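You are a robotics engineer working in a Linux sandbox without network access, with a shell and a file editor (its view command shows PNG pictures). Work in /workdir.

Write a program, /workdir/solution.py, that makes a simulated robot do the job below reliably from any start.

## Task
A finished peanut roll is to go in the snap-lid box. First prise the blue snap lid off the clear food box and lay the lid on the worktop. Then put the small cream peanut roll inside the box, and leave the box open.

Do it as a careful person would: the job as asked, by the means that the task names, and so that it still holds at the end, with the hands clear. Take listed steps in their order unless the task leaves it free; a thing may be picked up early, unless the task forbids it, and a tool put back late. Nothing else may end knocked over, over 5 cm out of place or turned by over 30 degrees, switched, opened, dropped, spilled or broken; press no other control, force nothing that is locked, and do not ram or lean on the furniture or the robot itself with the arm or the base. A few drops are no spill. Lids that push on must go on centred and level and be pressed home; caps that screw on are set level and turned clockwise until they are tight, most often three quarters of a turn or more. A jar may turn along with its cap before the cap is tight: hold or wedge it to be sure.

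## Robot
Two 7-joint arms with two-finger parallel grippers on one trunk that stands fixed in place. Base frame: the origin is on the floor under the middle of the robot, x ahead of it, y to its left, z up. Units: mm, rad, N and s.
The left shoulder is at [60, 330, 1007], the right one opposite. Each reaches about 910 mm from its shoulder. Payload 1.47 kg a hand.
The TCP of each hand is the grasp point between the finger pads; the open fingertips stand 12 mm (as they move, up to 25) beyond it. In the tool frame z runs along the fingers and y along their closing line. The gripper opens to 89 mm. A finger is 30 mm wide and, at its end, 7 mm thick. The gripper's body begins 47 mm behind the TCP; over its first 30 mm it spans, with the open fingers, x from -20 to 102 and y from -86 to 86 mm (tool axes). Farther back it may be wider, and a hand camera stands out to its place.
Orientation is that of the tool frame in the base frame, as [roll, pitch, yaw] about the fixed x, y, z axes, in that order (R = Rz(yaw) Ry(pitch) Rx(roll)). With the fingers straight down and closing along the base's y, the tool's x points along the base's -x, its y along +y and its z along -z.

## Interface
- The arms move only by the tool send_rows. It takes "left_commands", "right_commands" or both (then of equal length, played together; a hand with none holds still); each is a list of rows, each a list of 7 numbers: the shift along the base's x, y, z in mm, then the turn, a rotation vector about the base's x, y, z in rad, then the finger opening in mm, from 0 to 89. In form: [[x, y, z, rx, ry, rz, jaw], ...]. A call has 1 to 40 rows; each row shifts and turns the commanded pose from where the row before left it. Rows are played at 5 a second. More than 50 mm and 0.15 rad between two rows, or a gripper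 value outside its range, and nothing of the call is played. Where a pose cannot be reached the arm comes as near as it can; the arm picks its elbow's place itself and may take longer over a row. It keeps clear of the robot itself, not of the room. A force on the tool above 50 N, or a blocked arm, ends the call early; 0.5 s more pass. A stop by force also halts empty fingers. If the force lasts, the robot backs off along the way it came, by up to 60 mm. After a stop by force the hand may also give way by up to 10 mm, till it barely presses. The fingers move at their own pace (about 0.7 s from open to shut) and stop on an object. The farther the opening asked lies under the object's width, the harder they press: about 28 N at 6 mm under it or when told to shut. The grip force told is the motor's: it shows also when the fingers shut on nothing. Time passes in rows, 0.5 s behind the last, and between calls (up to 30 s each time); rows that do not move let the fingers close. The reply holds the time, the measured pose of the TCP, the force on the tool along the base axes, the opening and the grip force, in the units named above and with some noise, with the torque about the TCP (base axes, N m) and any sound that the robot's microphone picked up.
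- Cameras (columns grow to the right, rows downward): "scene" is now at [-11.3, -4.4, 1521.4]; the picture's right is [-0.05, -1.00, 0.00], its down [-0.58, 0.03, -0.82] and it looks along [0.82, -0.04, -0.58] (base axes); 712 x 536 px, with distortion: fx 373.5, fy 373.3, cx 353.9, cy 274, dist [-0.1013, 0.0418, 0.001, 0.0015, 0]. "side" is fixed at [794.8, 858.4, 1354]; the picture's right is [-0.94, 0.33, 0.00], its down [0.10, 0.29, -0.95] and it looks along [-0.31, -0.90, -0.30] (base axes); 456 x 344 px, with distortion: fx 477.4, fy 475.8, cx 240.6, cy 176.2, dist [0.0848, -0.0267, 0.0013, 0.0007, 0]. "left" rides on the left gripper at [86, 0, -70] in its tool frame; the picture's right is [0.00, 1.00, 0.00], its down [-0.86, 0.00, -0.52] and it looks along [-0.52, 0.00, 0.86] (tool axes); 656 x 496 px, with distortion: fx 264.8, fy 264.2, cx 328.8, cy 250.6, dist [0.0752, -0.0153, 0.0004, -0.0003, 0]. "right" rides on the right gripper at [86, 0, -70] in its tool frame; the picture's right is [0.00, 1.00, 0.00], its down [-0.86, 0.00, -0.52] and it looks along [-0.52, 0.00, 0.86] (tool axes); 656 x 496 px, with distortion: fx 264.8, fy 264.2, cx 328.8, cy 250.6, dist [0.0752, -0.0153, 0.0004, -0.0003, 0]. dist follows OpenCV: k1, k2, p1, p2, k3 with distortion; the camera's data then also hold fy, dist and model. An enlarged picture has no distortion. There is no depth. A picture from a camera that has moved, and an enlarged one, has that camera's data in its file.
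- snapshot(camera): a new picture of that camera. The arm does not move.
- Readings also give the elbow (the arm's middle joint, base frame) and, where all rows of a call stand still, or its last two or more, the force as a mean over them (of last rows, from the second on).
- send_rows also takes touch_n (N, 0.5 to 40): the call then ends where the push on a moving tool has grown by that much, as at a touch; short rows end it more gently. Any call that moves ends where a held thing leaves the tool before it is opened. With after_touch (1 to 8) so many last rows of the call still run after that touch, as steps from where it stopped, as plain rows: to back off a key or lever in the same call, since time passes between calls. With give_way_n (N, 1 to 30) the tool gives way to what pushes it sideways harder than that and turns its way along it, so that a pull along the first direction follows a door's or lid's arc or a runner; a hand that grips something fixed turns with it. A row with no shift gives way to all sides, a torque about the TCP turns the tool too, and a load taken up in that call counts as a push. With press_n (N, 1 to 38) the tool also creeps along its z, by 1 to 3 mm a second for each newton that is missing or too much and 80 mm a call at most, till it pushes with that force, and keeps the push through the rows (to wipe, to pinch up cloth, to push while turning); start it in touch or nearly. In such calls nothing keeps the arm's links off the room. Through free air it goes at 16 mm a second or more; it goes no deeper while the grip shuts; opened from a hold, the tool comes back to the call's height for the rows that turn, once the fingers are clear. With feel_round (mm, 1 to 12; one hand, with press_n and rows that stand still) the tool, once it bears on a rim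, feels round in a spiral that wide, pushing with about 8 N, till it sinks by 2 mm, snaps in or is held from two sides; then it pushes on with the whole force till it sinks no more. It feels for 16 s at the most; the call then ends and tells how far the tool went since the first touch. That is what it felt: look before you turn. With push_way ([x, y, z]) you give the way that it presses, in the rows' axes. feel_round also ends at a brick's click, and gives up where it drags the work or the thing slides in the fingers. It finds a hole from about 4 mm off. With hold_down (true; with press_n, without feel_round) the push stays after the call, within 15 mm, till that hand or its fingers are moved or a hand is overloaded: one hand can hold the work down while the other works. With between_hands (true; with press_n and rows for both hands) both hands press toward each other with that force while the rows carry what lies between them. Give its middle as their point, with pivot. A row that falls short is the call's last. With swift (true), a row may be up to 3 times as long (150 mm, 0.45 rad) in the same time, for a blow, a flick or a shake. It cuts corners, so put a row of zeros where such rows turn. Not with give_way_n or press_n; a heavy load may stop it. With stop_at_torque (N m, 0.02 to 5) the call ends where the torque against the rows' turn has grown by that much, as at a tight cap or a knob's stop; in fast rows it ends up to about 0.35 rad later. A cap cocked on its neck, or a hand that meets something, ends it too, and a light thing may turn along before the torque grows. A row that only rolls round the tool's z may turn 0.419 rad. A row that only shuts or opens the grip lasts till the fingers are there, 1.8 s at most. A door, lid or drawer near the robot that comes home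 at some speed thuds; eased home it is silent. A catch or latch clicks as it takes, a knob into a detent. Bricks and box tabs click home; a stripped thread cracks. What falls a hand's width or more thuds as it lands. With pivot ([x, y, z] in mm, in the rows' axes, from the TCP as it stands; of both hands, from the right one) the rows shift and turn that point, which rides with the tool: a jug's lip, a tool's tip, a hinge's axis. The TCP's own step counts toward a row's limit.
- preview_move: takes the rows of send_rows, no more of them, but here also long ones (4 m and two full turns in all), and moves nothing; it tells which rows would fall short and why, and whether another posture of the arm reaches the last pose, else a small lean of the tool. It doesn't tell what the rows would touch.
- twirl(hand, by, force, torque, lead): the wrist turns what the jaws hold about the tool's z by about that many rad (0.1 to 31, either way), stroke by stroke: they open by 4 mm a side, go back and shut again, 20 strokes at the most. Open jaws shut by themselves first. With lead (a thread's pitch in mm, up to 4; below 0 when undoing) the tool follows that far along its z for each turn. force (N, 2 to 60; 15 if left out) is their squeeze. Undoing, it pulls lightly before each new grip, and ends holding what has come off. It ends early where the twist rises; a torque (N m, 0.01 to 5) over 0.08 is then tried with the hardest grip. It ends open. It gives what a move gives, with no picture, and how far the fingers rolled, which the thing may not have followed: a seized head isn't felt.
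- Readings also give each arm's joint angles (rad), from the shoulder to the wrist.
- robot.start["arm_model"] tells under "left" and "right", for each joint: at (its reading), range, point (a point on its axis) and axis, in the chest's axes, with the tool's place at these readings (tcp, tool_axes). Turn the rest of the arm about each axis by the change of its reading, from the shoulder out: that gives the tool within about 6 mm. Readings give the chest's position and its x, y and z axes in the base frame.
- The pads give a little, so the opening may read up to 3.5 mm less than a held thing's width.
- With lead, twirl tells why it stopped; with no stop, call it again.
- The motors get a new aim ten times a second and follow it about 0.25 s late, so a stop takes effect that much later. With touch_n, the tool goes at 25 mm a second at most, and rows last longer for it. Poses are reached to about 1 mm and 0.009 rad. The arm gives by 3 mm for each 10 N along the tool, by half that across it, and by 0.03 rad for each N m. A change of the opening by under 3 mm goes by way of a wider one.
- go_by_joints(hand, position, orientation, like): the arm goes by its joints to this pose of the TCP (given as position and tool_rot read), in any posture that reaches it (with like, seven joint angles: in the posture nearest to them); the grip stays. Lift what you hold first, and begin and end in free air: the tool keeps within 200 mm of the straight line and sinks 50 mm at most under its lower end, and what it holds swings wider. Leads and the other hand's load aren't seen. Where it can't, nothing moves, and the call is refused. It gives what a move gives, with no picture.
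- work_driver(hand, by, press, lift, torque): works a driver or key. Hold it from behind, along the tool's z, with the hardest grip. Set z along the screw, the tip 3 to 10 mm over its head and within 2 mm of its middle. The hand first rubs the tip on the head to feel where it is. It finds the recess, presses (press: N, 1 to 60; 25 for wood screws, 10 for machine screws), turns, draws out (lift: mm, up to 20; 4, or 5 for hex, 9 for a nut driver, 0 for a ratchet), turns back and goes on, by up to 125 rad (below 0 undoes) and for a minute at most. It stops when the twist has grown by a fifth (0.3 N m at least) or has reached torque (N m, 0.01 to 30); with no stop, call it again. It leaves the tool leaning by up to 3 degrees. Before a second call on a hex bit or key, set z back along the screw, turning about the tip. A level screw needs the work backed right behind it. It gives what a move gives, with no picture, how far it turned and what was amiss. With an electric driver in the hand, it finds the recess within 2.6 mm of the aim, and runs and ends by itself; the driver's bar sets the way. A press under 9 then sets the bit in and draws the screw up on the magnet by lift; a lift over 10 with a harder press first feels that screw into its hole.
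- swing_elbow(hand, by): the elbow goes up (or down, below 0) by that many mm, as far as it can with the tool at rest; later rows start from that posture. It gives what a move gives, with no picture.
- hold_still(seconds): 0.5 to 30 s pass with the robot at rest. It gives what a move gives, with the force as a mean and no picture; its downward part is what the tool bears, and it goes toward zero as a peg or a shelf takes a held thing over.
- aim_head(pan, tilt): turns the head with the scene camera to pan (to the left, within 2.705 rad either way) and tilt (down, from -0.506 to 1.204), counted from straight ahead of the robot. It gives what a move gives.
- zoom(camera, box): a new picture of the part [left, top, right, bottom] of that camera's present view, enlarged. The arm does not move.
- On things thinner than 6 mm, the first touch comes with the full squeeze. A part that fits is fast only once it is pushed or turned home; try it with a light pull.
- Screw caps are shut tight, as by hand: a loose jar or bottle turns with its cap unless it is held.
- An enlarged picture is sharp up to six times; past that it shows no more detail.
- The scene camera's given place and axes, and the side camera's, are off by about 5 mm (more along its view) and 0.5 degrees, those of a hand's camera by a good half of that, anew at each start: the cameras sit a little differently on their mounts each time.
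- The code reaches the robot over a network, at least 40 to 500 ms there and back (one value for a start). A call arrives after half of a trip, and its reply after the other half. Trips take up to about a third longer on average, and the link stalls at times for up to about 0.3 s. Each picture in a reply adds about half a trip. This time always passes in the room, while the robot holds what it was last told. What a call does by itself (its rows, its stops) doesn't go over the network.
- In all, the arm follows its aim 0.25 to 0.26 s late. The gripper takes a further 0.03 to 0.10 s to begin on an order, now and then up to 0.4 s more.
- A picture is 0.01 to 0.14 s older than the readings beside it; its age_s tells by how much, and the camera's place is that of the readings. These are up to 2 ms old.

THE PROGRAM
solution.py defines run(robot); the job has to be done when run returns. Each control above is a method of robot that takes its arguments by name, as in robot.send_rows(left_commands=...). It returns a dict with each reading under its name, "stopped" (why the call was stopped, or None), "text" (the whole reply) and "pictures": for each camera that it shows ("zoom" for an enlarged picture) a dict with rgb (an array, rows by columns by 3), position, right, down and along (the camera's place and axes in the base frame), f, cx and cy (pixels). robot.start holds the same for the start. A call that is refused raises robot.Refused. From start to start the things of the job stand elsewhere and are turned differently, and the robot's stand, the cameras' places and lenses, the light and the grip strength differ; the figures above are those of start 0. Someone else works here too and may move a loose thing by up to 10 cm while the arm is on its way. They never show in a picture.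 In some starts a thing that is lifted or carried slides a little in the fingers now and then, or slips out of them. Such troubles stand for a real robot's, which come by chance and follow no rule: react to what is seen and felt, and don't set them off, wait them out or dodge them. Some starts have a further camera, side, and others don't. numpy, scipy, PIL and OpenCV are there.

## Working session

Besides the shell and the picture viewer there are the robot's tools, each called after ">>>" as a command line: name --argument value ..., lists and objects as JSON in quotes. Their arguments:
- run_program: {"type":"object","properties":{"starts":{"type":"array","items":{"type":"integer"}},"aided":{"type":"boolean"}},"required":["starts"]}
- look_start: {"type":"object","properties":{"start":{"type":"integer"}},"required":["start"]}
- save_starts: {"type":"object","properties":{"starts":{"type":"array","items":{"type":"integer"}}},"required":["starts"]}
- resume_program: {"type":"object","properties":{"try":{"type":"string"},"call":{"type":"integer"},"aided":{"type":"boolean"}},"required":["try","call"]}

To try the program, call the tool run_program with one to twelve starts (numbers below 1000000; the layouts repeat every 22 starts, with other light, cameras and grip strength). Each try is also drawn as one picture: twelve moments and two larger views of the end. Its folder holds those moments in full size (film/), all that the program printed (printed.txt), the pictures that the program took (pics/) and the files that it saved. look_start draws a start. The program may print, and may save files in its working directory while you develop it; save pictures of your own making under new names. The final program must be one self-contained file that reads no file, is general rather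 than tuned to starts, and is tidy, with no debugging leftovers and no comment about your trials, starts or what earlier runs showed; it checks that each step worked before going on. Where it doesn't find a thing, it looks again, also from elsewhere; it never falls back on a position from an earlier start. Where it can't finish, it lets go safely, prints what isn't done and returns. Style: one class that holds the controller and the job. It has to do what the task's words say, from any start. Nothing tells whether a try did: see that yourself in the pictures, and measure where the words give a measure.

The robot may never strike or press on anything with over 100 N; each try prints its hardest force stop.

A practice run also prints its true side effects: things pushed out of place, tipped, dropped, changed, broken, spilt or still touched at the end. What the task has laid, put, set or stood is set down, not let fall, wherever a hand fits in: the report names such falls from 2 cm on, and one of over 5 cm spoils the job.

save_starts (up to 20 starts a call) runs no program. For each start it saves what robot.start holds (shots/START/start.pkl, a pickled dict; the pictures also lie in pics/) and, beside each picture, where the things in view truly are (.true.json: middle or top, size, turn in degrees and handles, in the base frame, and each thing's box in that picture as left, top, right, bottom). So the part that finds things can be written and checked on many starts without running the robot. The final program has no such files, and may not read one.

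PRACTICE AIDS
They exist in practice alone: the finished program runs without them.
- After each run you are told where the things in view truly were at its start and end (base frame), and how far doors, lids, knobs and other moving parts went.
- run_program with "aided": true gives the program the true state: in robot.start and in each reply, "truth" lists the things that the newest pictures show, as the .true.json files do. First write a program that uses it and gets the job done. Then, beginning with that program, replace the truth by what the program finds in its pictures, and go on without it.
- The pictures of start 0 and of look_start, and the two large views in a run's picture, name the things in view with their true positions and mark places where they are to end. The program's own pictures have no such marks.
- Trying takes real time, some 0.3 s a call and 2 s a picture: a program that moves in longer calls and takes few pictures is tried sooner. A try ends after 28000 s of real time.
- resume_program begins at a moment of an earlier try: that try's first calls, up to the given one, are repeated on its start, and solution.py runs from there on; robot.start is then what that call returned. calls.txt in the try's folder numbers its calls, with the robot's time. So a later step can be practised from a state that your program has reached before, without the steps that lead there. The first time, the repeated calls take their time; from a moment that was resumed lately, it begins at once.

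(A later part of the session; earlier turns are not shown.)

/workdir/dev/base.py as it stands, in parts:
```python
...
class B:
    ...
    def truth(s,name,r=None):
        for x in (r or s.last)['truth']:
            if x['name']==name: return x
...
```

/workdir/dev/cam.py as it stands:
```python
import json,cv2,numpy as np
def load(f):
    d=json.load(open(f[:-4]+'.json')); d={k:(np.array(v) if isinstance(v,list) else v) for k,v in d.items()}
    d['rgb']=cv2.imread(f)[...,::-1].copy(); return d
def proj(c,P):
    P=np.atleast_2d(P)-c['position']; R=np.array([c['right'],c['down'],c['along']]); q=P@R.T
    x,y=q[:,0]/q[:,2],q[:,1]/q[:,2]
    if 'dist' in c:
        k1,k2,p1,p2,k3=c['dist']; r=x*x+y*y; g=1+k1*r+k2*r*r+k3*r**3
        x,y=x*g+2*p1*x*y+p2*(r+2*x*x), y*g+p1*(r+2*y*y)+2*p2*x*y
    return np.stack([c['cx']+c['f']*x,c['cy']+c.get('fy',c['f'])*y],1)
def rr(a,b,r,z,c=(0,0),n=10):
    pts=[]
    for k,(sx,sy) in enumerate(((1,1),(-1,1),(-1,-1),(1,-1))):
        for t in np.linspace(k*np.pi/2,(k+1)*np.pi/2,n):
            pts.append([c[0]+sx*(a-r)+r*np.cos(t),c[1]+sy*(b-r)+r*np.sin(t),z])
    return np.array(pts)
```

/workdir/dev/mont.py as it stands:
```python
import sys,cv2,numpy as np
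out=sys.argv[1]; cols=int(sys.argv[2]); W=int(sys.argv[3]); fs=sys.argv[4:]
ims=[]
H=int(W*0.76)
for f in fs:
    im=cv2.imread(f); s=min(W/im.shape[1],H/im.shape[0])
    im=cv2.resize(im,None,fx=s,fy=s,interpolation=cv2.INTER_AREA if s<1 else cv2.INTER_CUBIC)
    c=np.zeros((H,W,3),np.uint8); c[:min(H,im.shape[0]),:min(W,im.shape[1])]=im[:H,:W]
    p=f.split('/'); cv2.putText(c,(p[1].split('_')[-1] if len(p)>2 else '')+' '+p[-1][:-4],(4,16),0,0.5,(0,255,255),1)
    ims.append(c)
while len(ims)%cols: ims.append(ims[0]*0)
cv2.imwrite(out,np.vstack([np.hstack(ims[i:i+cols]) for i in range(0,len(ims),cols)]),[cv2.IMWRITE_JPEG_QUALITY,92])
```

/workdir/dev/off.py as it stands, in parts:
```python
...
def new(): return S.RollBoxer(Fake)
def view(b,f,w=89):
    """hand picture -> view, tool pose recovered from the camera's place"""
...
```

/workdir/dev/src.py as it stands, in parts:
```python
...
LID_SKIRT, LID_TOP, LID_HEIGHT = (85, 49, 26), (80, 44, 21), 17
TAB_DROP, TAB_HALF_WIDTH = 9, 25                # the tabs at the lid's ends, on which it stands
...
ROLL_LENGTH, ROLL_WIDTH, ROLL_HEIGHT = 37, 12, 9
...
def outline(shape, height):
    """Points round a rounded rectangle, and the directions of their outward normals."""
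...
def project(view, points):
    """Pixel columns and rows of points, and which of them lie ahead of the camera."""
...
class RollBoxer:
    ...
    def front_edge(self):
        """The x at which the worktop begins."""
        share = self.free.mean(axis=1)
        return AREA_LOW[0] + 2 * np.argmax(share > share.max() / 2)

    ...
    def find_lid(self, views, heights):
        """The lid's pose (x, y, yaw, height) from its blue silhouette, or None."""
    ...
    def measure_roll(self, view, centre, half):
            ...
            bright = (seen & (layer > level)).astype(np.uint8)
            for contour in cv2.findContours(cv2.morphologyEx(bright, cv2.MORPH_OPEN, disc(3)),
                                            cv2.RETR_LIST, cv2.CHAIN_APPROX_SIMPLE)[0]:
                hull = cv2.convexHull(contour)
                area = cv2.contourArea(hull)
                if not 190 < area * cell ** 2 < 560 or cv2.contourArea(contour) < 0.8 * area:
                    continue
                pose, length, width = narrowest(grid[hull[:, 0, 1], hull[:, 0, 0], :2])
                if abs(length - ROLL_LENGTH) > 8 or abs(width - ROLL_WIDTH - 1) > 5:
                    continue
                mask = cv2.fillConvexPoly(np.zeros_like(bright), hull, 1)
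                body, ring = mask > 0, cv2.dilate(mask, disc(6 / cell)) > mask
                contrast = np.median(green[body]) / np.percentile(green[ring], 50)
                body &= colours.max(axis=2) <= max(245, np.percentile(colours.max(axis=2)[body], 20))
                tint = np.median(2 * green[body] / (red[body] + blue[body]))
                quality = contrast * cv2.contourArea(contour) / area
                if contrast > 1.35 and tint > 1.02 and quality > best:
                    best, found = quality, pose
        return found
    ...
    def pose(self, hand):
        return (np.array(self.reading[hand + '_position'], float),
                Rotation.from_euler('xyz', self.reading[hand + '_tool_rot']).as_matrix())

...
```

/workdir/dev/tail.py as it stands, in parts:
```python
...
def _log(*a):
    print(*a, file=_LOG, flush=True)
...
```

```bash
cd /workdir && cat dev/tail.py dev/mk.sh dev/lg.py dev/t10.py dev/off.py; ls; ls runs 2>/dev/null | tail
```

```text
# ---- practice logging
_LOG = open('log.txt', 'w')
def _log(*a):
    print(*a, file=_LOG, flush=True)
def _r(v):
    return None if v is None else np.round(np.array(v, float), 1).tolist()
class _Spy:
    def __init__(s, robot):
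        s.robot, s.start, s.Refused, s.n, s.seen = robot, robot.start, robot.Refused, 0, {}
    def __getattr__(s, name):
        def call(**kw):
            s.n += 1
            r = getattr(s.robot, name)(**kw)
            if 'left_position' in r:
                hs = [h for h in HANDS if h + '_commands' in kw or kw.get('hand') == h]
                extra = [l for l in r['text'].split('\n') if not l.startswith(('left', 'right', 'chest', 'head', 'time', 'stopped', 'truth'))]
                _log(s.n, name[:4], r['time'], *[f"{h[0]} {r[h+'_position']} F{r.get(h+'_mean force', r[h+'_wrist_force'])} w{r[h+'_gripper_width']}/{r[h+'_finger_force']}" for h in hs],
                     {k: v for k, v in kw.items() if k in ('touch_n', 'press_n')} or '', (r['stopped'] or '')[:150], [e[:200] for e in extra] or '')
            for t in r.get('truth', []):
                if t['name'] in ('lid', 'food box', 'dropped peanut roll') and t['centre'][0] < 860 and abs(t['centre'][1]) < 480:
                    now = (t['centre'], t['yaw'], t['tilt'])
                    if s.seen.get(t['name']) != now:
                        s.seen[t['name']] = now
                        _log('      TRUTH', s.n, t['name'], *now)
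            return r
        return call
def _trace(name):
    f = getattr(RollBoxer, name)
    def g(self, *a, **k):
        _log('  >', name)
        r = f(self, *a, **k)
        try:
            _log('  <', name, r if isinstance(r, (bool, str)) else _r(r))
        except Exception:
            _log('  <', name, str(r)[:300].replace('\n', ' '))
        if name == 'calibrate':
            _log('   top', self.top, {h: np.round(m, 4).tolist() for h, m in self.mount.items()})
        return r
    setattr(RollBoxer, name, g)
for _n in ('calibrate', 'find_lid', 'find_roll', 'find_box', 'choose_grasp', 'measure_roll', 'pale_spots', 'hold_box', 'prise', 'carry_lid', 'lid_spot', 'pick_roll', 'pinch', 'put_in_box', 'set_roll_aside', 'let_go'):
    if hasattr(RollBoxer, _n):
        _trace(_n)
import pickle as _pk
def _small(v):
    return {k: (x.astype(np.uint8) if k == 'rgb' else x) for k, x in v.items() if k not in ('grain', 'blue', 'veil')}
def _keep(name):
    f = getattr(RollBoxer, name)
    def g(self, v, *a):
        st = {k: getattr(self, k) for k in ('top', 'free', 'box', 'lid', 'roll')}
        r = f(self, v, *a)
        _pk.dump(dict(v=[_small(x) for x in v] if isinstance(v, list) else _small(v), a=a, r=r, st=st, truth=dict(self.robot.seen)), open(f'{name}_{self.robot.n:03d}.pkl', 'wb'))
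        return r
    setattr(RollBoxer, name, g)
for _n in ('measure_roll', 'find_box'):
    _keep(_n)
def run(robot):
    RollBoxer(_Spy(robot)).run()
cd /workdir; if [ "$1" = final ]; then cp dev/src.py solution.py; else cat dev/src.py dev/tail.py > solution.py; fi; python3 -m py_compile solution.py && echo built
import sys,re
f=sys.argv[1]; a=int(sys.argv[2]) if len(sys.argv)>2 else 0; b=int(sys.argv[3]) if len(sys.argv)>3 else 99999; full=len(sys.argv)>4
n=0; out=[]
for l in open(f'/workdir/runs/{f}/log.txt'):
    l=l.rstrip(); m=re.match(r'(\d+) ',l)
    if m: n=int(m[1])
    if not a<=n<=b: continue
    l=l.replace('the force on the tool changed by as much as was asked; the commanded pose now lies o','TOUCH@').replace('dropped peanut ','').replace('.0,',',').replace('.0]',']')
    l=re.sub(r'TOUCH@.*?(\[|$)',r'TOUCH \1',l).replace("{'touch_n': ",'{t').replace("{'press_n': ",'{p')
    if l.startswith('  >'):
        if 'find_' not in l and 'calib' not in l and 'spot' not in l and 'choose' not in l: out.append(l)
    elif not m: out.append(l.strip() if 'TRUTH' not in l else '    T'+l.split('TRUTH')[1])
    elif full or ('stopped' in l and 'TOUCH' not in l) or 'heard' in l or "['" in l: out.append(l)
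print('\n'.join(x[:250] for x in out))
from off import *
from src import *
b=new()
for s in (2,0,17):
    for f in sorted(glob.glob(f'/workdir/runs/013_start{s}/pics/*zoom.png')):
        v=b.prepare(load(f),'zoom'); v['clear'][2:-2,2:-2]=1; H,W=v['clear'].shape
        d=v['along']+(W/2-v['cx'])/v['f']*v['right']+(H/2-v['cy'])/v['f']*v['down']; c=v['position']+d*(875-v['position'][2])/d[2]
        t=time.time(); r=b.measure_roll(v,c,45); print(s,f[-12:-9],None if r is None else r.round(1).tolist(),round(time.time()-t,1),end=' | ')
    print()
import sys,json,glob,time; sys.path.insert(0,'/workdir'); sys.path.insert(0,'/workdir/dev')
import importlib, numpy as np, cv2, pickle
import src as S
from cam import load
from scipy.spatial.transform import Rotation as Rot
T={int(k):v for k,v in json.load(open('/workdir/dev/truth.json')).items()}
class Fake: start=pickle.load(open('/workdir/shots/0/start.pkl','rb'))
def new(): return S.RollBoxer(Fake)
def view(b,f,w=89):
    """hand picture -> view, tool pose recovered from the camera's place"""
    v=load(f); h=f.split('_')[-1][:-4]; b.reading=dict(b.reading)
    for g in S.HANDS: b.reading[g+'_position']=[0,0,-900]
    if h in S.HANDS:
        C=np.array([[0,1,0],[-.8553,0,-.518],[-.518,0,.8553]]); R=np.array([v['right'],v['down'],v['along']]).T@C
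        b.reading[h+'_position']=v['position']-R@[86,0,-70]; b.reading[h+'_tool_rot']=Rot.from_matrix(R).as_euler('xyz'); b.reading[h+'_gripper_width']=w
    return b.prepare(v,h)
__pycache__
dev
pics
runs
shots
solution.py
start0
011_start17
011_start19
011_start2
011_start6
011_start7
011_start8
012_start0
013_start0
013_start17
013_start2
```

View /workdir/runs/013_start17/pics/222_zoom.png

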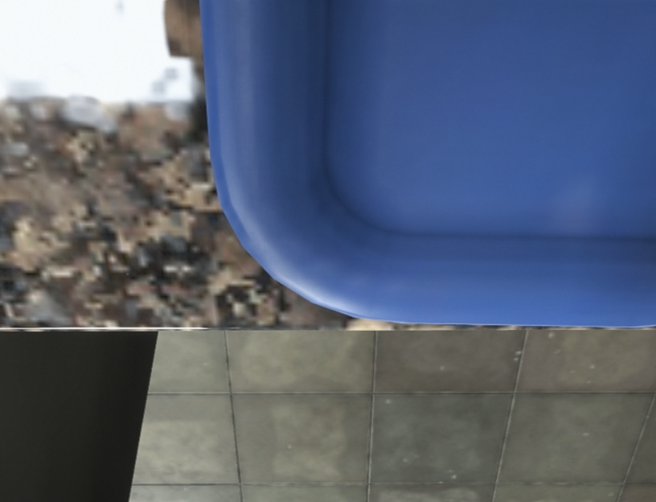

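```bash
cd /workdir && python3 -c "
import json
T=json.load(open('dev/truth.json'))
for k,v in T.items(): print(k,v)
" | cut -c1-400
```

```text
0 {'box': [600.0, -177.0, 900.0], 'roll': [511.0, 70.0, 875.0], 'ryaw': 111.0, 'top': [758.0, -280.0, 870.0]}
1 {'box': [600.0, -51.0, 900.0], 'roll': [625.0, 198.0, 875.0], 'ryaw': 150.0, 'top': [758.0, -230.0, 870.0]}
2 {'box': [650.0, 47.0, 900.0], 'roll': [702.0, 324.0, 875.0], 'ryaw': 2.0, 'top': [808.0, -230.0, 870.0]}
3 {'box': [600.0, -113.0, 900.0], 'roll': [506.0, 199.0, 875.0], 'ryaw': -82.0, 'top': [758.0, -230.0, 870.0]}
4 {'box': [600.0, -85.0, 900.0], 'roll': [658.0, 183.0, 875.0], 'ryaw': -89.0, 'top': [758.0, -280.0, 870.0]}
5 {'box': [600.0, -171.0, 900.0], 'roll': [657.0, 137.0, 875.0], 'ryaw': -65.0, 'top': [758.0, -330.0, 870.0]}
6 {'box': [600.0, -178.0, 900.0], 'roll': [602.0, -3.0, 875.0], 'ryaw': 55.0, 'top': [758.0, -230.0, 870.0]}
7 {'box': [594.0, 0.0, 900.0], 'roll': [594.0, 327.0, 875.0], 'ryaw': 104.0, 'top': [808.0, -230.0, 870.0]}
8 {'box': [592.0, -50.0, 900.0], 'roll': [553.0, 290.0, 875.0], 'ryaw': -99.0, 'top': [808.0, -280.0, 870.0]}
9 {'box': [600.0, -134.0, 900.0], 'roll': [546.0, 146.0, 875.0], 'ryaw': -54.0, 'top': [758.0, -230.0, 870.0]}
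10 {'box': [600.0, -110.0, 900.0], 'roll': [480.0, 167.0, 875.0], 'ryaw': 81.0, 'top': [758.0, -280.0, 870.0]}
11 {'box': [600.0, -53.0, 900.0], 'roll': [547.0, -154.0, 875.0], 'ryaw': -90.0, 'top': [758.0, -330.0, 870.0]}
12 {'box': [650.0, -134.0, 900.0], 'roll': [591.0, 41.0, 875.0], 'ryaw': 58.0, 'top': [808.0, -230.0, 870.0]}
13 {'box': [600.0, -193.0, 900.0], 'roll': [671.0, -101.0, 875.0], 'ryaw': 113.0, 'top': [758.0, -330.0, 870.0]}
14 {'box': [600.0, -82.0, 900.0], 'roll': [649.0, 153.0, 875.0], 'ryaw': 21.0, 'top': [758.0, -230.0, 870.0]}
15 {'box': [600.0, -143.0, 900.0], 'roll': [563.0, -244.0, 875.0], 'ryaw': 144.0, 'top': [758.0, -330.0, 870.0]}
16 {'box': [556.0, -50.0, 900.0], 'roll': [726.0, 104.0, 875.0], 'ryaw': -169.0, 'top': [758.0, -280.0, 870.0]}
17 {'box': [527.0, -50.0, 900.0], 'roll': [507.0, 35.0, 875.0], 'ryaw': -179.0, 'top': [758.0, -280.0, 870.0]}
18 {'box': [600.0, -153.0, 900.0], 'roll': [613.0, 72.0, 875.0], 'ryaw': -162.0, 'top': [758.0, -230.0, 870.0]}
19 {'box': [650.0, -183.0, 900.0], 'roll': [695.0, 90.0, 875.0], 'ryaw': 88.0, 'top': [808.0, -280.0, 870.0]}
```

```bash
cd /workdir && python3 - <<'E'
s=open('dev/src.py').read()
s=s.replace("""                if abs(length - ROLL_LENGTH) > 8 or abs(width - ROLL_WIDTH - 1) > 5:
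                    continue
""","""                if (abs(length - ROLL_LENGTH) > 8 or abs(width - ROLL_WIDTH - 1) > 5
                        or pose[0] < self.front_edge() - 16):
                    continue
""")
open('dev/src.py','w').write(s)
t=open('dev/tail.py').read()
t=t.replace("        if name == 'calibrate':","        if name == 'find_lid' and self.free is not None and len(a[0]) > 2:\n            _log('   edge', self.front_edge())\n        if name == 'calibrate':")
open('dev/tail.py','w').write(t)
E
sh dev/mk.sh; sed -n 722,734p dev/src.py
```

```text
built
    def bear(self, way, **options):
        """Shift both hands while they press what lies between them."""
        pivot = (self.pose('left')[0] - self.pose('right')[0]) / 2
        return self.shift(dict.fromkeys(HANDS, np.asarray(way, float)), press_n=6, between_hands=True,
                          pivot=[float(c) for c in pivot], **options)

    def heels(self):
        """The middle of the two carrying edges, and the distance between them."""
        left, right = (position + axes @ HEEL for position, axes in map(self.pose, HANDS))
        return (left + right) / 2, np.linalg.norm(left - right)

    def lid_is_held(self):
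        return abs(self.heels()[1] - 2 * LID_SKIRT[1]) < 9
```

>>> run_program --starts '[0,10,11,13,16,17]' --aided true

```text
start 0: the program ran to its end; ended at 242 s after 130 calls; force stops 0; side effects: none; picture: runs/014_start0/film.png
truly, at the start (base frame, mm): food box middle [600.0, -177.0, 900.0], turned 0.0 degrees; frying cupboard worktop top [758.0, -280.0, 870.0], turned -90.0 degrees; dropped peanut roll middle [511.0, 70.0, 875.0], turned 111.0 degrees; lid middle [600.0, -177.0, 929.0], turned 0.0 degrees; kitchen scale tare button middle [512.0, 445.0, 929.0], slid to -0.0 (shut 0.0, open 2.0)
truly, at the end (base frame, mm): food box middle [601.0, -178.0, 900.0], turned -1.0 degrees; frying cupboard worktop top [758.0, -280.0, 870.0], turned -90.0 degrees; dropped peanut roll middle [613.0, -184.0, 879.0], turned 92.0 degrees; kitchen scale tare button middle [512.0, 445.0, 929.0], slid to -0.0 (shut 0.0, open 2.0); lid middle [664.0, 1.0, 888.0], turned 0.0 degrees; kitchen scale middle [598.0, 500.0, 919.0], turned -90.0 degrees; colander middle [850.0, -300.0, 932.0], turned 0.0 degrees
truly, parts that move: kitchen scale tare button slides from 0 (shut) to 2 (open) mm: -0 at the start, -0 to -0 on the way, -0 at the end; deep fryer heat dial turns from 270 (shut) to 0 (open) degrees: 270 at the start, 270 to 270 on the way, 270 at the end; left frying cupboard door turns from 0 (shut) to 108 (open) degrees: 0 at the start, 0 to 0 on the way, 0 at the end
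Done: the lid lies on the worktop and the roll is in the open box.

start 10: the program ran to its end; ended at 336 s after 214 calls; force stops 0; side effects: roll dropped broken; picture: runs/014_start10/film.png
truly, at the start (base frame, mm): food box middle [600.0, -110.0, 900.0], turned 0.0 degrees; frying cupboard worktop top [758.0, -280.0, 870.0], turned -90.0 degrees; dropped peanut roll middle [480.0, 167.0, 875.0], turned 81.0 degrees; lid middle [600.0, -110.0, 929.0], turned 0.0 degrees; kitchen scale tare button middle [512.0, 445.0, 929.0], slid to -0.0 (shut 0.0, open 2.0)
truly, at the end (base frame, mm): food box middle [602.0, -110.0, 900.0], turned -1.0 degrees; frying cupboard worktop top [758.0, -280.0, 870.0], turned -90.0 degrees; dropped peanut roll middle [614.0, -112.0, 878.0], turned 89.0 degrees; kitchen scale tare button middle [512.0, 445.0, 929.0], slid to -0.0 (shut 0.0, open 2.0); kitchen scale middle [598.0, 500.0, 919.0], turned -90.0 degrees; lid middle [632.0, 109.0, 888.0], turned 0.0 degrees; colander middle [850.0, -300.0, 932.0], turned 0.0 degrees
truly, parts that move: kitchen scale tare button slides from 0 (shut) to 2 (open) mm: -0 at the start, -0 to -0 on the way, -0 at the end; left frying cupboard door turns from 0 (shut) to 108 (open) degrees: 0 at the start, 0 to 0 on the way, 0 at the end; deep fryer heat dial turns from 270 (shut) to 0 (open) degrees: 270 at the start, 270 to 270 on the way, 270 at the end
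Done: the lid lies on the worktop and the roll is in the open box.

start 11: the program ran to its end; ended at 199 s after 99 calls; force stops 0; side effects: none; picture: runs/014_start11/film.png
truly, at the start (base frame, mm): food box middle [600.0, -53.0, 900.0], turned 0.0 degrees; frying cupboard worktop top [758.0, -330.0, 870.0], turned -90.0 degrees; dropped peanut roll middle [547.0, -154.0, 875.0], turned -90.0 degrees; lid middle [600.0, -53.0, 929.0], turned 0.0 degrees; kitchen scale tare button middle [512.0, 395.0, 929.0], slid to -0.0 (shut 0.0, open 2.0)
truly, at the end (base frame, mm): food box middle [602.0, -52.0, 900.0], turned 0.0 degrees; frying cupboard worktop top [758.0, -330.0, 870.0], turned -90.0 degrees; dropped peanut roll middle [547.0, -154.0, 875.0], turned -90.0 degrees; kitchen scale tare button middle [512.0, 395.0, 929.0], slid to -0.0 (shut 0.0, open 2.0); kitchen scale middle [598.0, 450.0, 919.0], turned -90.0 degrees; lid middle [602.0, -52.0, 929.0], turned 0.0 degrees
truly, parts that move: kitchen scale tare button slides from 0 (shut) to 2 (open) mm: -0 at the start, -0 to -0 on the way, -0 at the end; left frying cupboard door turns from 0 (shut) to 108 (open) degrees: 0 at the start, 0 to 0 on the way, 0 at the end
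Not done: prise the lid off, lay the lid on the worktop, put the roll in the box (it found no way there; nothing moved).

start 13: the program ran to its end; ended at 308 s after 213 calls; force stops 0; side effects: none; picture: runs/014_start13/film.png
truly, at the start (base frame, mm): food box middle [600.0, -193.0, 900.0], turned 0.0 degrees; frying cupboard worktop top [758.0, -330.0, 870.0], turned -90.0 degrees; dropped peanut roll middle [671.0, -101.0, 875.0], turned 113.0 degrees; lid middle [600.0, -193.0, 929.0], turned 0.0 degrees
truly, at the end (base frame, mm): food box middle [600.0, -194.0, 900.0], turned -1.0 degrees; frying cupboard worktop top [758.0, -330.0, 870.0], turned -90.0 degrees; dropped peanut roll middle [671.0, -101.0, 875.0], turned 113.0 degrees; kitchen scale tare button middle [512.0, 395.0, 929.0], slid to -0.0 (shut 0.0, open 2.0); kitchen scale middle [598.0, 450.0, 919.0], turned -90.0 degrees; lid middle [603.0, 35.0, 888.0], turned 0.0 degrees; colander middle [850.0, -350.0, 932.0], turned 0.0 degrees
truly, parts that move: kitchen scale tare button slides from 0 (shut) to 2 (open) mm: -0 at the start, -0 to -0 on the way, -0 at the end; left frying cupboard door turns from 0 (shut) to 108 (open) degrees: 0 at the start, 0 to 0 on the way, 0 at the end; deep fryer heat dial turns from 270 (shut) to 0 (open) degrees: 270 at the start, 270 to 270 on the way, 270 at the end
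Not done: put the roll in the box (cannot see the roll).

start 16: the program ran to its end; ended at 167 s after 102 calls; force stops 0; side effects: none; picture: runs/014_start16/film.png
truly, at the start (base frame, mm): food box middle [556.0, -50.0, 900.0], turned 0.0 degrees; frying cupboard worktop top [758.0, -280.0, 870.0], turned -90.0 degrees; dropped peanut roll middle [726.0, 104.0, 875.0], turned -169.0 degrees; lid middle [556.0, -50.0, 929.0], turned 0.0 degrees
truly, at the end (base frame, mm): food box middle [557.0, -51.0, 900.0], turned 0.0 degrees; frying cupboard worktop top [758.0, -280.0, 870.0], turned -90.0 degrees; dropped peanut roll middle [726.0, 104.0, 875.0], turned -169.0 degrees; kitchen scale tare button middle [512.0, 445.0, 929.0], slid to -0.0 (shut 0.0, open 2.0); lid middle [557.0, -51.0, 929.0], turned 0.0 degrees; kitchen scale middle [598.0, 500.0, 919.0], turned -90.0 degrees
truly, parts that move: kitchen scale tare button slides from 0 (shut) to 2 (open) mm: -0 at the start, -0 to -0 on the way, -0 at the end; left frying cupboard door turns from 0 (shut) to 108 (open) degrees: 0 at the start, 0 to 0 on the way, 0 at the end
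Not done: prise the lid off, lay the lid on the worktop, put the roll in the box (the lid does not come loose).

start 17: the program ran to its end; ended at 168 s after 100 calls; force stops 0; side effects: none; picture: runs/014_start17/film.png
truly, at the start (base frame, mm): food box middle [527.0, -50.0, 900.0], turned 0.0 degrees; frying cupboard worktop top [758.0, -280.0, 870.0], turned -90.0 degrees; dropped peanut roll middle [507.0, 35.0, 875.0], turned -179.0 degrees; lid middle [527.0, -50.0, 929.0], turned 0.0 degrees; kitchen scale tare button middle [512.0, 445.0, 929.0], slid to -0.0 (shut 0.0, open 2.0)
truly, at the end (base frame, mm): food box middle [528.0, -49.0, 900.0], turned 0.0 degrees; frying cupboard worktop top [758.0, -280.0, 870.0], turned -90.0 degrees; dropped peanut roll middle [507.0, 35.0, 875.0], turned -179.0 degrees; kitchen scale tare button middle [512.0, 445.0, 929.0], slid to -0.0 (shut 0.0, open 2.0); lid middle [528.0, -49.0, 929.0], turned 0.0 degrees; kitchen scale middle [598.0, 500.0, 919.0], turned -90.0 degrees; colander middle [850.0, -300.0, 932.0], turned 0.0 degrees; kitchen roll middle [885.0, 220.0, 985.0], turned 0.0 degrees
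truly, parts that move: kitchen scale tare button slides from 0 (shut) to 2 (open) mm: -0 at the start, -0 to -0 on the way, -0 at the end; left frying cupboard door turns from 0 (shut) to 108 (open) degrees: 0 at the start, 0 to 0 on the way, 0 at the end
Not done: prise the lid off, lay the lid on the worktop, put the roll in the box (the lid does not come loose).
```

```bash
cd /workdir && python3 dev/lg.py 014_start11 | head -90
```

```text
    T 1 food box [600, -53, 900] 0.0 0
    T 1 roll [547, -154, 875] -90.0 6
    T 1 lid [600, -53, 929] 0.0 0
< calibrate None
top 871.1824264111076 {'left': [3.4691, 1.5206, -4.9109, -0.0004, 0.0007, -0.0017], 'right': [0.8859, -0.009, -1.3602, -0.0033, -0.0037, 0.0053]}
< find_lid [600.4, -52.6, 0, 53]
edge 462
  > hold_box
< find_lid [600.4, -52.8, 0, 52]
< find_lid [600.8, -52.5, 0, 52]
    T 22 food box [601, -52, 900] 0.0 0
    T 22 lid [601, -52, 929] 0.0 0
< hold_box True
  > prise
< find_lid None
< prise False
< find_lid [601.4, -46.8, -0.5, 48]
edge 462
  > hold_box
< find_lid [600.5, -52.1, 0, 52]
< find_lid [601, -52.3, 0, 52]
    T 50 food box [601, -53, 900] 0.0 0
    T 50 lid [601, -53, 929] 0.0 0
< hold_box True
  > prise
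    T 51 food box [601, -52, 900] 0.0 0
    T 51 lid [601, -52, 929] 0.0 0
< find_lid None
< prise False
< find_lid [601.9, -47.2, -0.5, 48]
edge 462
  > hold_box
< find_lid [600.9, -52.1, 0, 52]
< find_lid [601.4, -52, -0.5, 52]
    T 78 food box [602, -52, 900] 0.0 0
    T 78 lid [602, -52, 929] 0.0 0
< hold_box True
  > prise
< find_lid None
< prise False
< find_lid [602.8, -46.6, -1, 48]
edge 462
  > hold_box
  > let_go
< let_go None
```

```bash
cd /workdir && python3 dev/lg.py 014_start16 | head -60; echo ======; python3 dev/lg.py 014_start17 | head -60
```

```text
    T 1 food box [556, -50, 900] 0.0 0
    T 1 roll [726, 104, 875] -169.0 6
    T 1 lid [556, -50, 929] 0.0 0
< calibrate None
top 871.7926956043725 {'left': [1.1437, 0.43, -4.9498, -0.0012, 0.0028, -0.0021], 'right': [-1.2678, -0.6734, -1.9263, 0.0012, 0.0014, -0.0008]}
< find_lid [555.4, -48.2, -0.5, 53]
edge 460
  > hold_box
< find_lid [555, -49.6, 0, 52]
< find_lid None
< hold_box False
< find_lid [555.3, -48.6, -0.5, 53]
edge 462
  > hold_box
< find_lid [553.9, -49.7, 0.5, 52]
< find_lid None
< hold_box False
< find_lid [555, -48.5, 0, 53]
edge 460
  > hold_box
< find_lid [554.2, -49.8, 0.5, 52]
< find_lid [554.1, -49.8, 0, 52]
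< hold_box True
  > prise
< find_lid None
< prise False
< find_lid [555.9, -48.1, -0.5, 52]
edge 462
  > hold_box
< find_lid [555.3, -49.7, 0, 52]
< find_lid [555.1, -49.2, 0, 52]
    T 92 food box [557, -51, 900] 0.0 0
    T 92 lid [557, -51, 929] 0.0 0
< hold_box True
  > prise
< find_lid None
< prise False
  > let_go
< let_go None
======
    T 1 food box [527, -50, 900] 0.0 0
    T 1 roll [507, 35, 875] -179.0 6
    T 1 lid [527, -50, 929] 0.0 0
< calibrate None
top 872.1674248524718 {'left': [2.6895, 0.3349, -3.9739, 0.0011, -0.0015, -0.0018], 'right': [0.9183, -2.9651, -2.867, -0.0042, -0.0001, -0.0017]}
< find_lid [526.7, -47.7, 0, 53]
edge 462
  > hold_box
< find_lid [526.3, -48.7, 0.5, 52]
< find_lid None
< hold_box False
< find_lid [526.5, -43.8, 0, 49]
edge 466
  > hold_box
< find_lid [527.1, -48.4, 0, 52]
< find_lid [527.3, -48.7, 0, 52]
    T 42 food box [528, -49, 900] 0.0 0
    T 42 lid [528, -49, 929] 0.0 0
< hold_box True
  > prise
< find_lid None
< prise False
< find_lid [527.4, -44.2, -0.5, 50]
edge 604
  > hold_box
< find_lid [527.6, -47.5, 0, 52]
< find_lid [527.8, -47.8, 0, 52]
< hold_box True
  > prise
< find_lid None
< prise False
< find_lid [527.9, -43.7, -0.5, 50]
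edge 602
  > hold_box
< find_lid [528.7, -47.6, -0.5, 52]
< find_lid None
< hold_box False
  > let_go
< let_go None
```

```bash
cd /workdir && ls runs/014_start11/pics | head -40; ls runs/014_start17/pics | head -50; python3 dev/lg.py 014_start17 1 30 1
```

```text
000_left.json
000_left.png
000_right.json
000_right.png
000_scene.json
000_scene.png
000_side.json
000_side.png
007_left.json
007_left.png
008_right.json
008_right.png
010_left.json
010_left.png
012_right.json
012_right.png
014_left.json
014_left.png
015_right.json
015_right.png
021_right.json
021_right.png
025_right.json
025_right.png
034_left.json
034_left.png
043_left.json
043_left.png
044_right.json
044_right.png
046_left.json
046_left.png
048_right.json
048_right.png
050_left.json
050_left.png
051_right.json
051_right.png
057_right.json
057_right.png
000_left.json
000_left.png
000_right.json
000_right.png
000_scene.json
000_scene.png
000_side.json
000_side.png
007_left.json
007_left.png
008_right.json
008_right.png
010_left.json
010_left.png
011_right.json
011_right.png
014_left.json
014_left.png
015_right.json
015_right.png
021_right.json
021_right.png
025_right.json
025_right.png
032_left.json
032_left.png
033_right.json
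033_right.png
035_left.json
035_left.png
036_right.json
036_right.png
039_left.json
039_left.png
040_right.json
040_right.png
045_right.json
045_right.png
049_right.json
049_right.png
058_left.json
058_left.png
067_left.json
067_left.png
068_right.json
068_right.png
070_left.json
070_left.png
071_right.json
071_right.png
1 send 1.6 l [397.7, 238.1, 1141.5] F[-0.2, 0.5, 0.1] w88.9/0.0 r [400.8, -240.8, 1142.4] F[0.1, 0.2, 0.2] w88.8/0.1
    T 1 food box [527, -50, 900] 0.0 0
    T 1 roll [507, 35, 875] -179.0 6
    T 1 lid [527, -50, 929] 0.0 0
2 go_b 7.2 l [470.1, 290.1, 1142.4] F[0.2, 0.6, 0.8] w88.9/0.1
3 go_b 12.7 r [469.9, -289.9, 1142] F[-0.1, -0.3, 0.2] w88.8/0.0
4 send 14.3 l [500.7, 300.5, 1141.5] F[-0.6, 0.2, 0.2] w88.9/0.1 r [499.9, -300.2, 1142.4] F[1.3, -0.5, -0.5] w88.8/0.1
7 send 16.1 l [559.1, 231, 1143] F[-0.6, 0, 0.8] w88.9/0.1 r [561, -229.9, 1141.6] F[0, -0.2, -0.6] w88.8/0.1
10 send 18.4 l [518.8, 121.7, 1142.8] F[-0.1, 0.4, -0.8] w88.9/0.1 r [520.9, -118.9, 1141.6] F[-0.6, 0, 0.1] w88.8/0.1
< calibrate None
top 872.1674248524718 {'left': [2.6895, 0.3349, -3.9739, 0.0011, -0.0015, -0.0018], 'right': [0.9183, -2.9651, -2.867, -0.0042, -0.0001, -0.0017]}
< find_lid [526.7, -47.7, 0, 53]
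edge 462
13 send 27.9 l [468.7, 289.8, 1141.2] F[0.8, 0.7, -0.6] w88.9/0.1 r [469.5, -291.1, 1140.2] F[0.8, 0, -1] w88.8/0.0
  > hold_box
14 go_b 31.9 r [359.2, -47.8, 1024.8] F[-0.2, 0.3, -0.9] w88.8/0.0
15 send 33.0 r [393.6, -48.9, 973.8] F[0.3, -0.7, 0.4] w88.8/0.2
< find_lid [526.3, -48.7, 0.5, 52]
17 send 37.1 r [404, -50.5, 894] F[0, 0.4, 1.3] w88.8/0.1 {t4}
18 send 38.1 r [403.8, -50.4, 894.1] F[0.23, -0.1, -0.05] w88.8/0.0
< find_lid None
< hold_box False
20 send 39.8 r [403.9, -50.4, 894.1] F[0.08, 0.19, 0.09] w88.8/0.0
21 send 41.4 r [336.7, -50.4, 905.8] F[-1.7, 0, -0.1] w88.8/0.0
22 send 42.5 r [335.9, -51, 1024.3] F[0.9, 0.6, -0.2] w88.8/0.0
23 go_b 46.5 r [469.5, -290.5, 1142.5] F[-0.6, 1, 0.7] w88.8/0.1
24 send 48.9 l [499.4, 300.2, 1142.5] F[0, -0.2, -0.4] w88.9/0.1 r [500.3, -299.8, 1142.4] F[-0.7, -0.8, -0.4] w88.8/0.0
27 send 50.8 l [561.3, 228.6, 1141] F[-0.2, 0.5, 0.2] w88.9/0.1 r [559.3, -229.2, 1143.2] F[0.4, -0.4, 0.4] w88.8/0.2
30 send 53.0 l [520.1, 119.7, 1142.3] F[-0.2, 0.3, 0.6] w88.9/0.1 r [520.5, -119.6, 1142.1] F[-0.2, -0.4, 0.5] w88.8/0.1
< find_lid [526.5, -43.8, 0, 49]
edge 466
```

```bash
cd /workdir && python3 dev/mont.py /tmp/m.png 3 600 runs/014_start17/pics/025_right.png runs/014_start17/pics/058_left.png runs/014_start11/pics/034_left.png runs/014_start17/pics/021_right.png runs/014_start17/pics/035_left.png runs/014_start17/pics/036_right.png
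```

```text
(no output)
```

View /tmp/m.png

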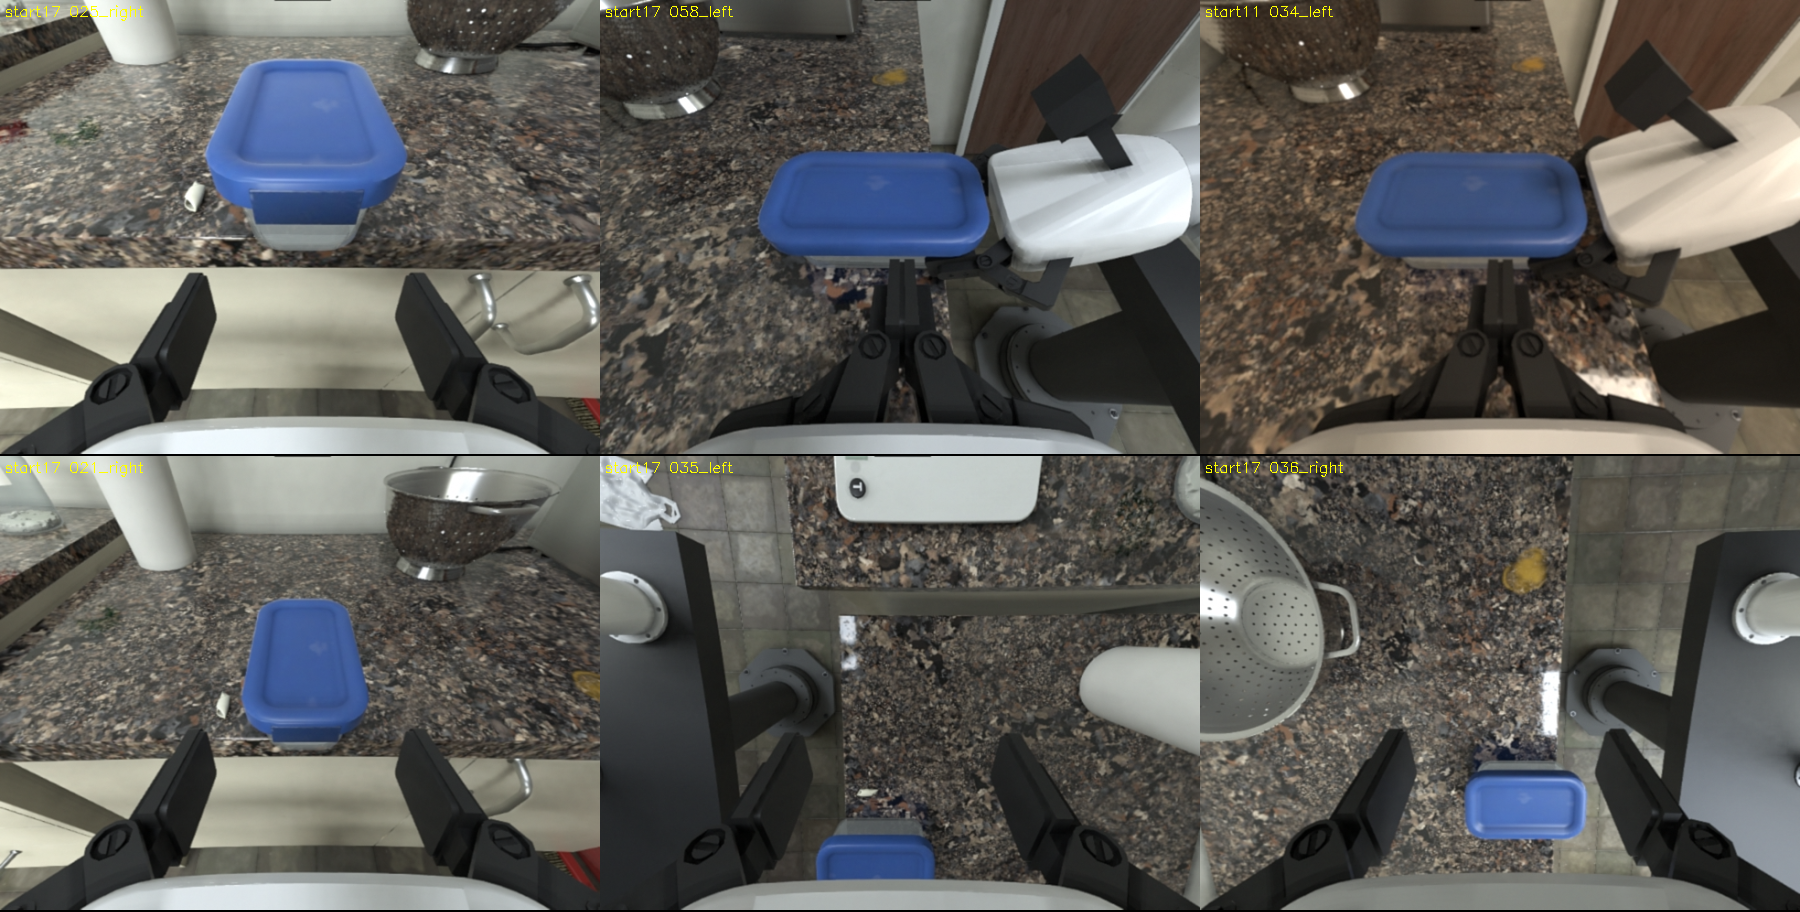

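```bash
cd /workdir/dev && cat > t11.py <<'E'
from off import *
from src import *
b=new(); b.top=872.17
b.mount={'left': np.array([2.6895, 0.3349, -3.9739, 0.0011, -0.0015, -0.0018]), 'right': np.array([0.9183, -2.9651, -2.867, -0.0042, -0.0001, -0.0017])}
f0=b.fit
def fit(*a):
    r=f0(*a); print('   fit',np.round(a[3]),r[0].round(1),round(r[1],2)); return r
b.fit=fit
P='/workdir/runs/014_start17/pics/'
for fs,w in ((['025_right'],89),(['058_left'],0),(['021_right'],89),(['049_right'],89)):
    vs=[view(b,P+f+'.png',w) for f in fs]
    print(fs,b.find_lid(vs,(52,)))
    cv2.imwrite('/tmp/b_'+fs[0]+'.png',(vs[0]['blue']*vs[0]['clear']*255).astype(np.uint8))
for fs in (['007_left','008_right','010_left','011_right','014_left','015_right'],['032_left','033_right','035_left','036_right','039_left','040_right']):
    vs=[view(b,P+f+'.png') for f in fs]
    print(fs,b.find_lid(vs,(9.5,52,)))
    for v,f in zip(vs,fs): print(f,v['position'].round(1),v['along'].round(3))
E
python3 t11.py; cat ../runs/014_start17/pics/025_right.json
```

```text
   fit [524. -49.] [517.3 -48.6   0.   52. ] 0.53
['025_right'] None
['058_left'] None
   fit [523. -49.] [ 5.263e+02 -4.870e+01  5.000e-01  5.200e+01] 0.63
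['021_right'] [ 5.26289579e+02 -4.86543086e+01  5.00000000e-01  5.20000000e+01]
   fit [523. -48.] [526.8 -48.7   0.   52. ] 0.57
['049_right'] [526.75900277 -48.73268698   0.          52.        ]
   fit [527. -31.] [526.8 -45.2   0.   50. ] 0.77
['007_left', '008_right', '010_left', '011_right', '014_left', '015_right'] [526.77662835 -45.16666667   0.          50.        ]
007_left [ 469.8  369.2 1230. ] [ 0.152 -0.325 -0.934]
008_right [ 472.1 -366.7 1231. ] [ 0.149  0.327 -0.933]
010_left [ 560.2  290.8 1242.7] [-0.002 -0.194 -0.981]
011_right [ 564.  -286.6 1241.5] [-0.004  0.198 -0.98 ]
014_left [ 559.6  208.9 1208.8] [-0.247 -0.534 -0.809]
015_right [ 563.5 -201.4 1208. ] [-0.254  0.534 -0.807]
   fit [528. -30.] [526.5 -43.9   0.   49. ] 0.78
['032_left', '033_right', '035_left', '036_right', '039_left', '040_right'] [526.5467075  -43.85528331   0.          49.        ]
032_left [ 469.3  368.9 1231.3] [ 0.148 -0.324 -0.934]
033_right [ 473.  -366.9 1230.6] [ 0.145  0.332 -0.932]
035_left [ 561.4  288.3 1241. ] [ 0.002 -0.195 -0.981]
036_right [ 562.4 -285.7 1242.3] [-0.004  0.2   -0.98 ]
039_left [ 561.2  206.5 1208.5] [-0.249 -0.531 -0.81 ]
040_right [ 562.9 -201.8 1209. ] [-0.252  0.532 -0.808]
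{"position": [362.8, -49.9, 998.5], "right": [0.0078, -1.0, -0.0027], "down": [-0.7453, -0.004, -0.6667], "along": [0.6667, 0.0072, -0.7453], "f": 264.8, "cx": 328.8, "cy": 250.6, "fy": 264.2, "dist": [0.0752, -0.0153, 0.0004, -0.0003, 0], "model": "radial", "age_s": 0.111}
```

```bash
cd /workdir/dev && cat > t12.py <<'E'
from off import *
from src import *
b=new(); b.top=872.17
b.mount={'left': np.array([2.6895, 0.3349, -3.9739, 0.0011, -0.0015, -0.0018]), 'right': np.array([0.9183, -2.9651, -2.867, -0.0042, -0.0001, -0.0017])}
P='/workdir/runs/014_start17/pics/'
out=[]
for f,w in (('025_right',89),('058_left',0),('021_right',89),('035_left',89),('036_right',89),('039_left',89)):
    v=view(b,P+f+'.png',w); b.find_lid([v],(52,))
    im=v['rgb'].copy(); im[...,1]=im[...,1]*0.6+v['blue']*100; im*= (0.4+0.6*v['clear'])[...,None]
    im=np.ascontiguousarray(im.clip(0,255).astype(np.uint8)[...,::-1])
    skirt = outline(LID_SKIRT, 0); skirt[0][np.abs(skirt[0][:, 1]) < TAB_HALF_WIDTH, 2] = -TAB_DROP
    for r in (skirt, outline(LID_SKIRT, 11), outline(LID_TOP, LID_HEIGHT)):
        u,vv,_=project(v,r[0]+[527,-50,870+52])
        for a,c in zip(u,vv): cv2.circle(im,(int(a),int(c)),1,(0,0,255),-1)
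    out.append(im)
cv2.imwrite('/tmp/m.png',np.vstack([np.hstack(out[:3]),np.hstack(out[3:])]))
E
python3 t12.py
```

```text
(no output)
```

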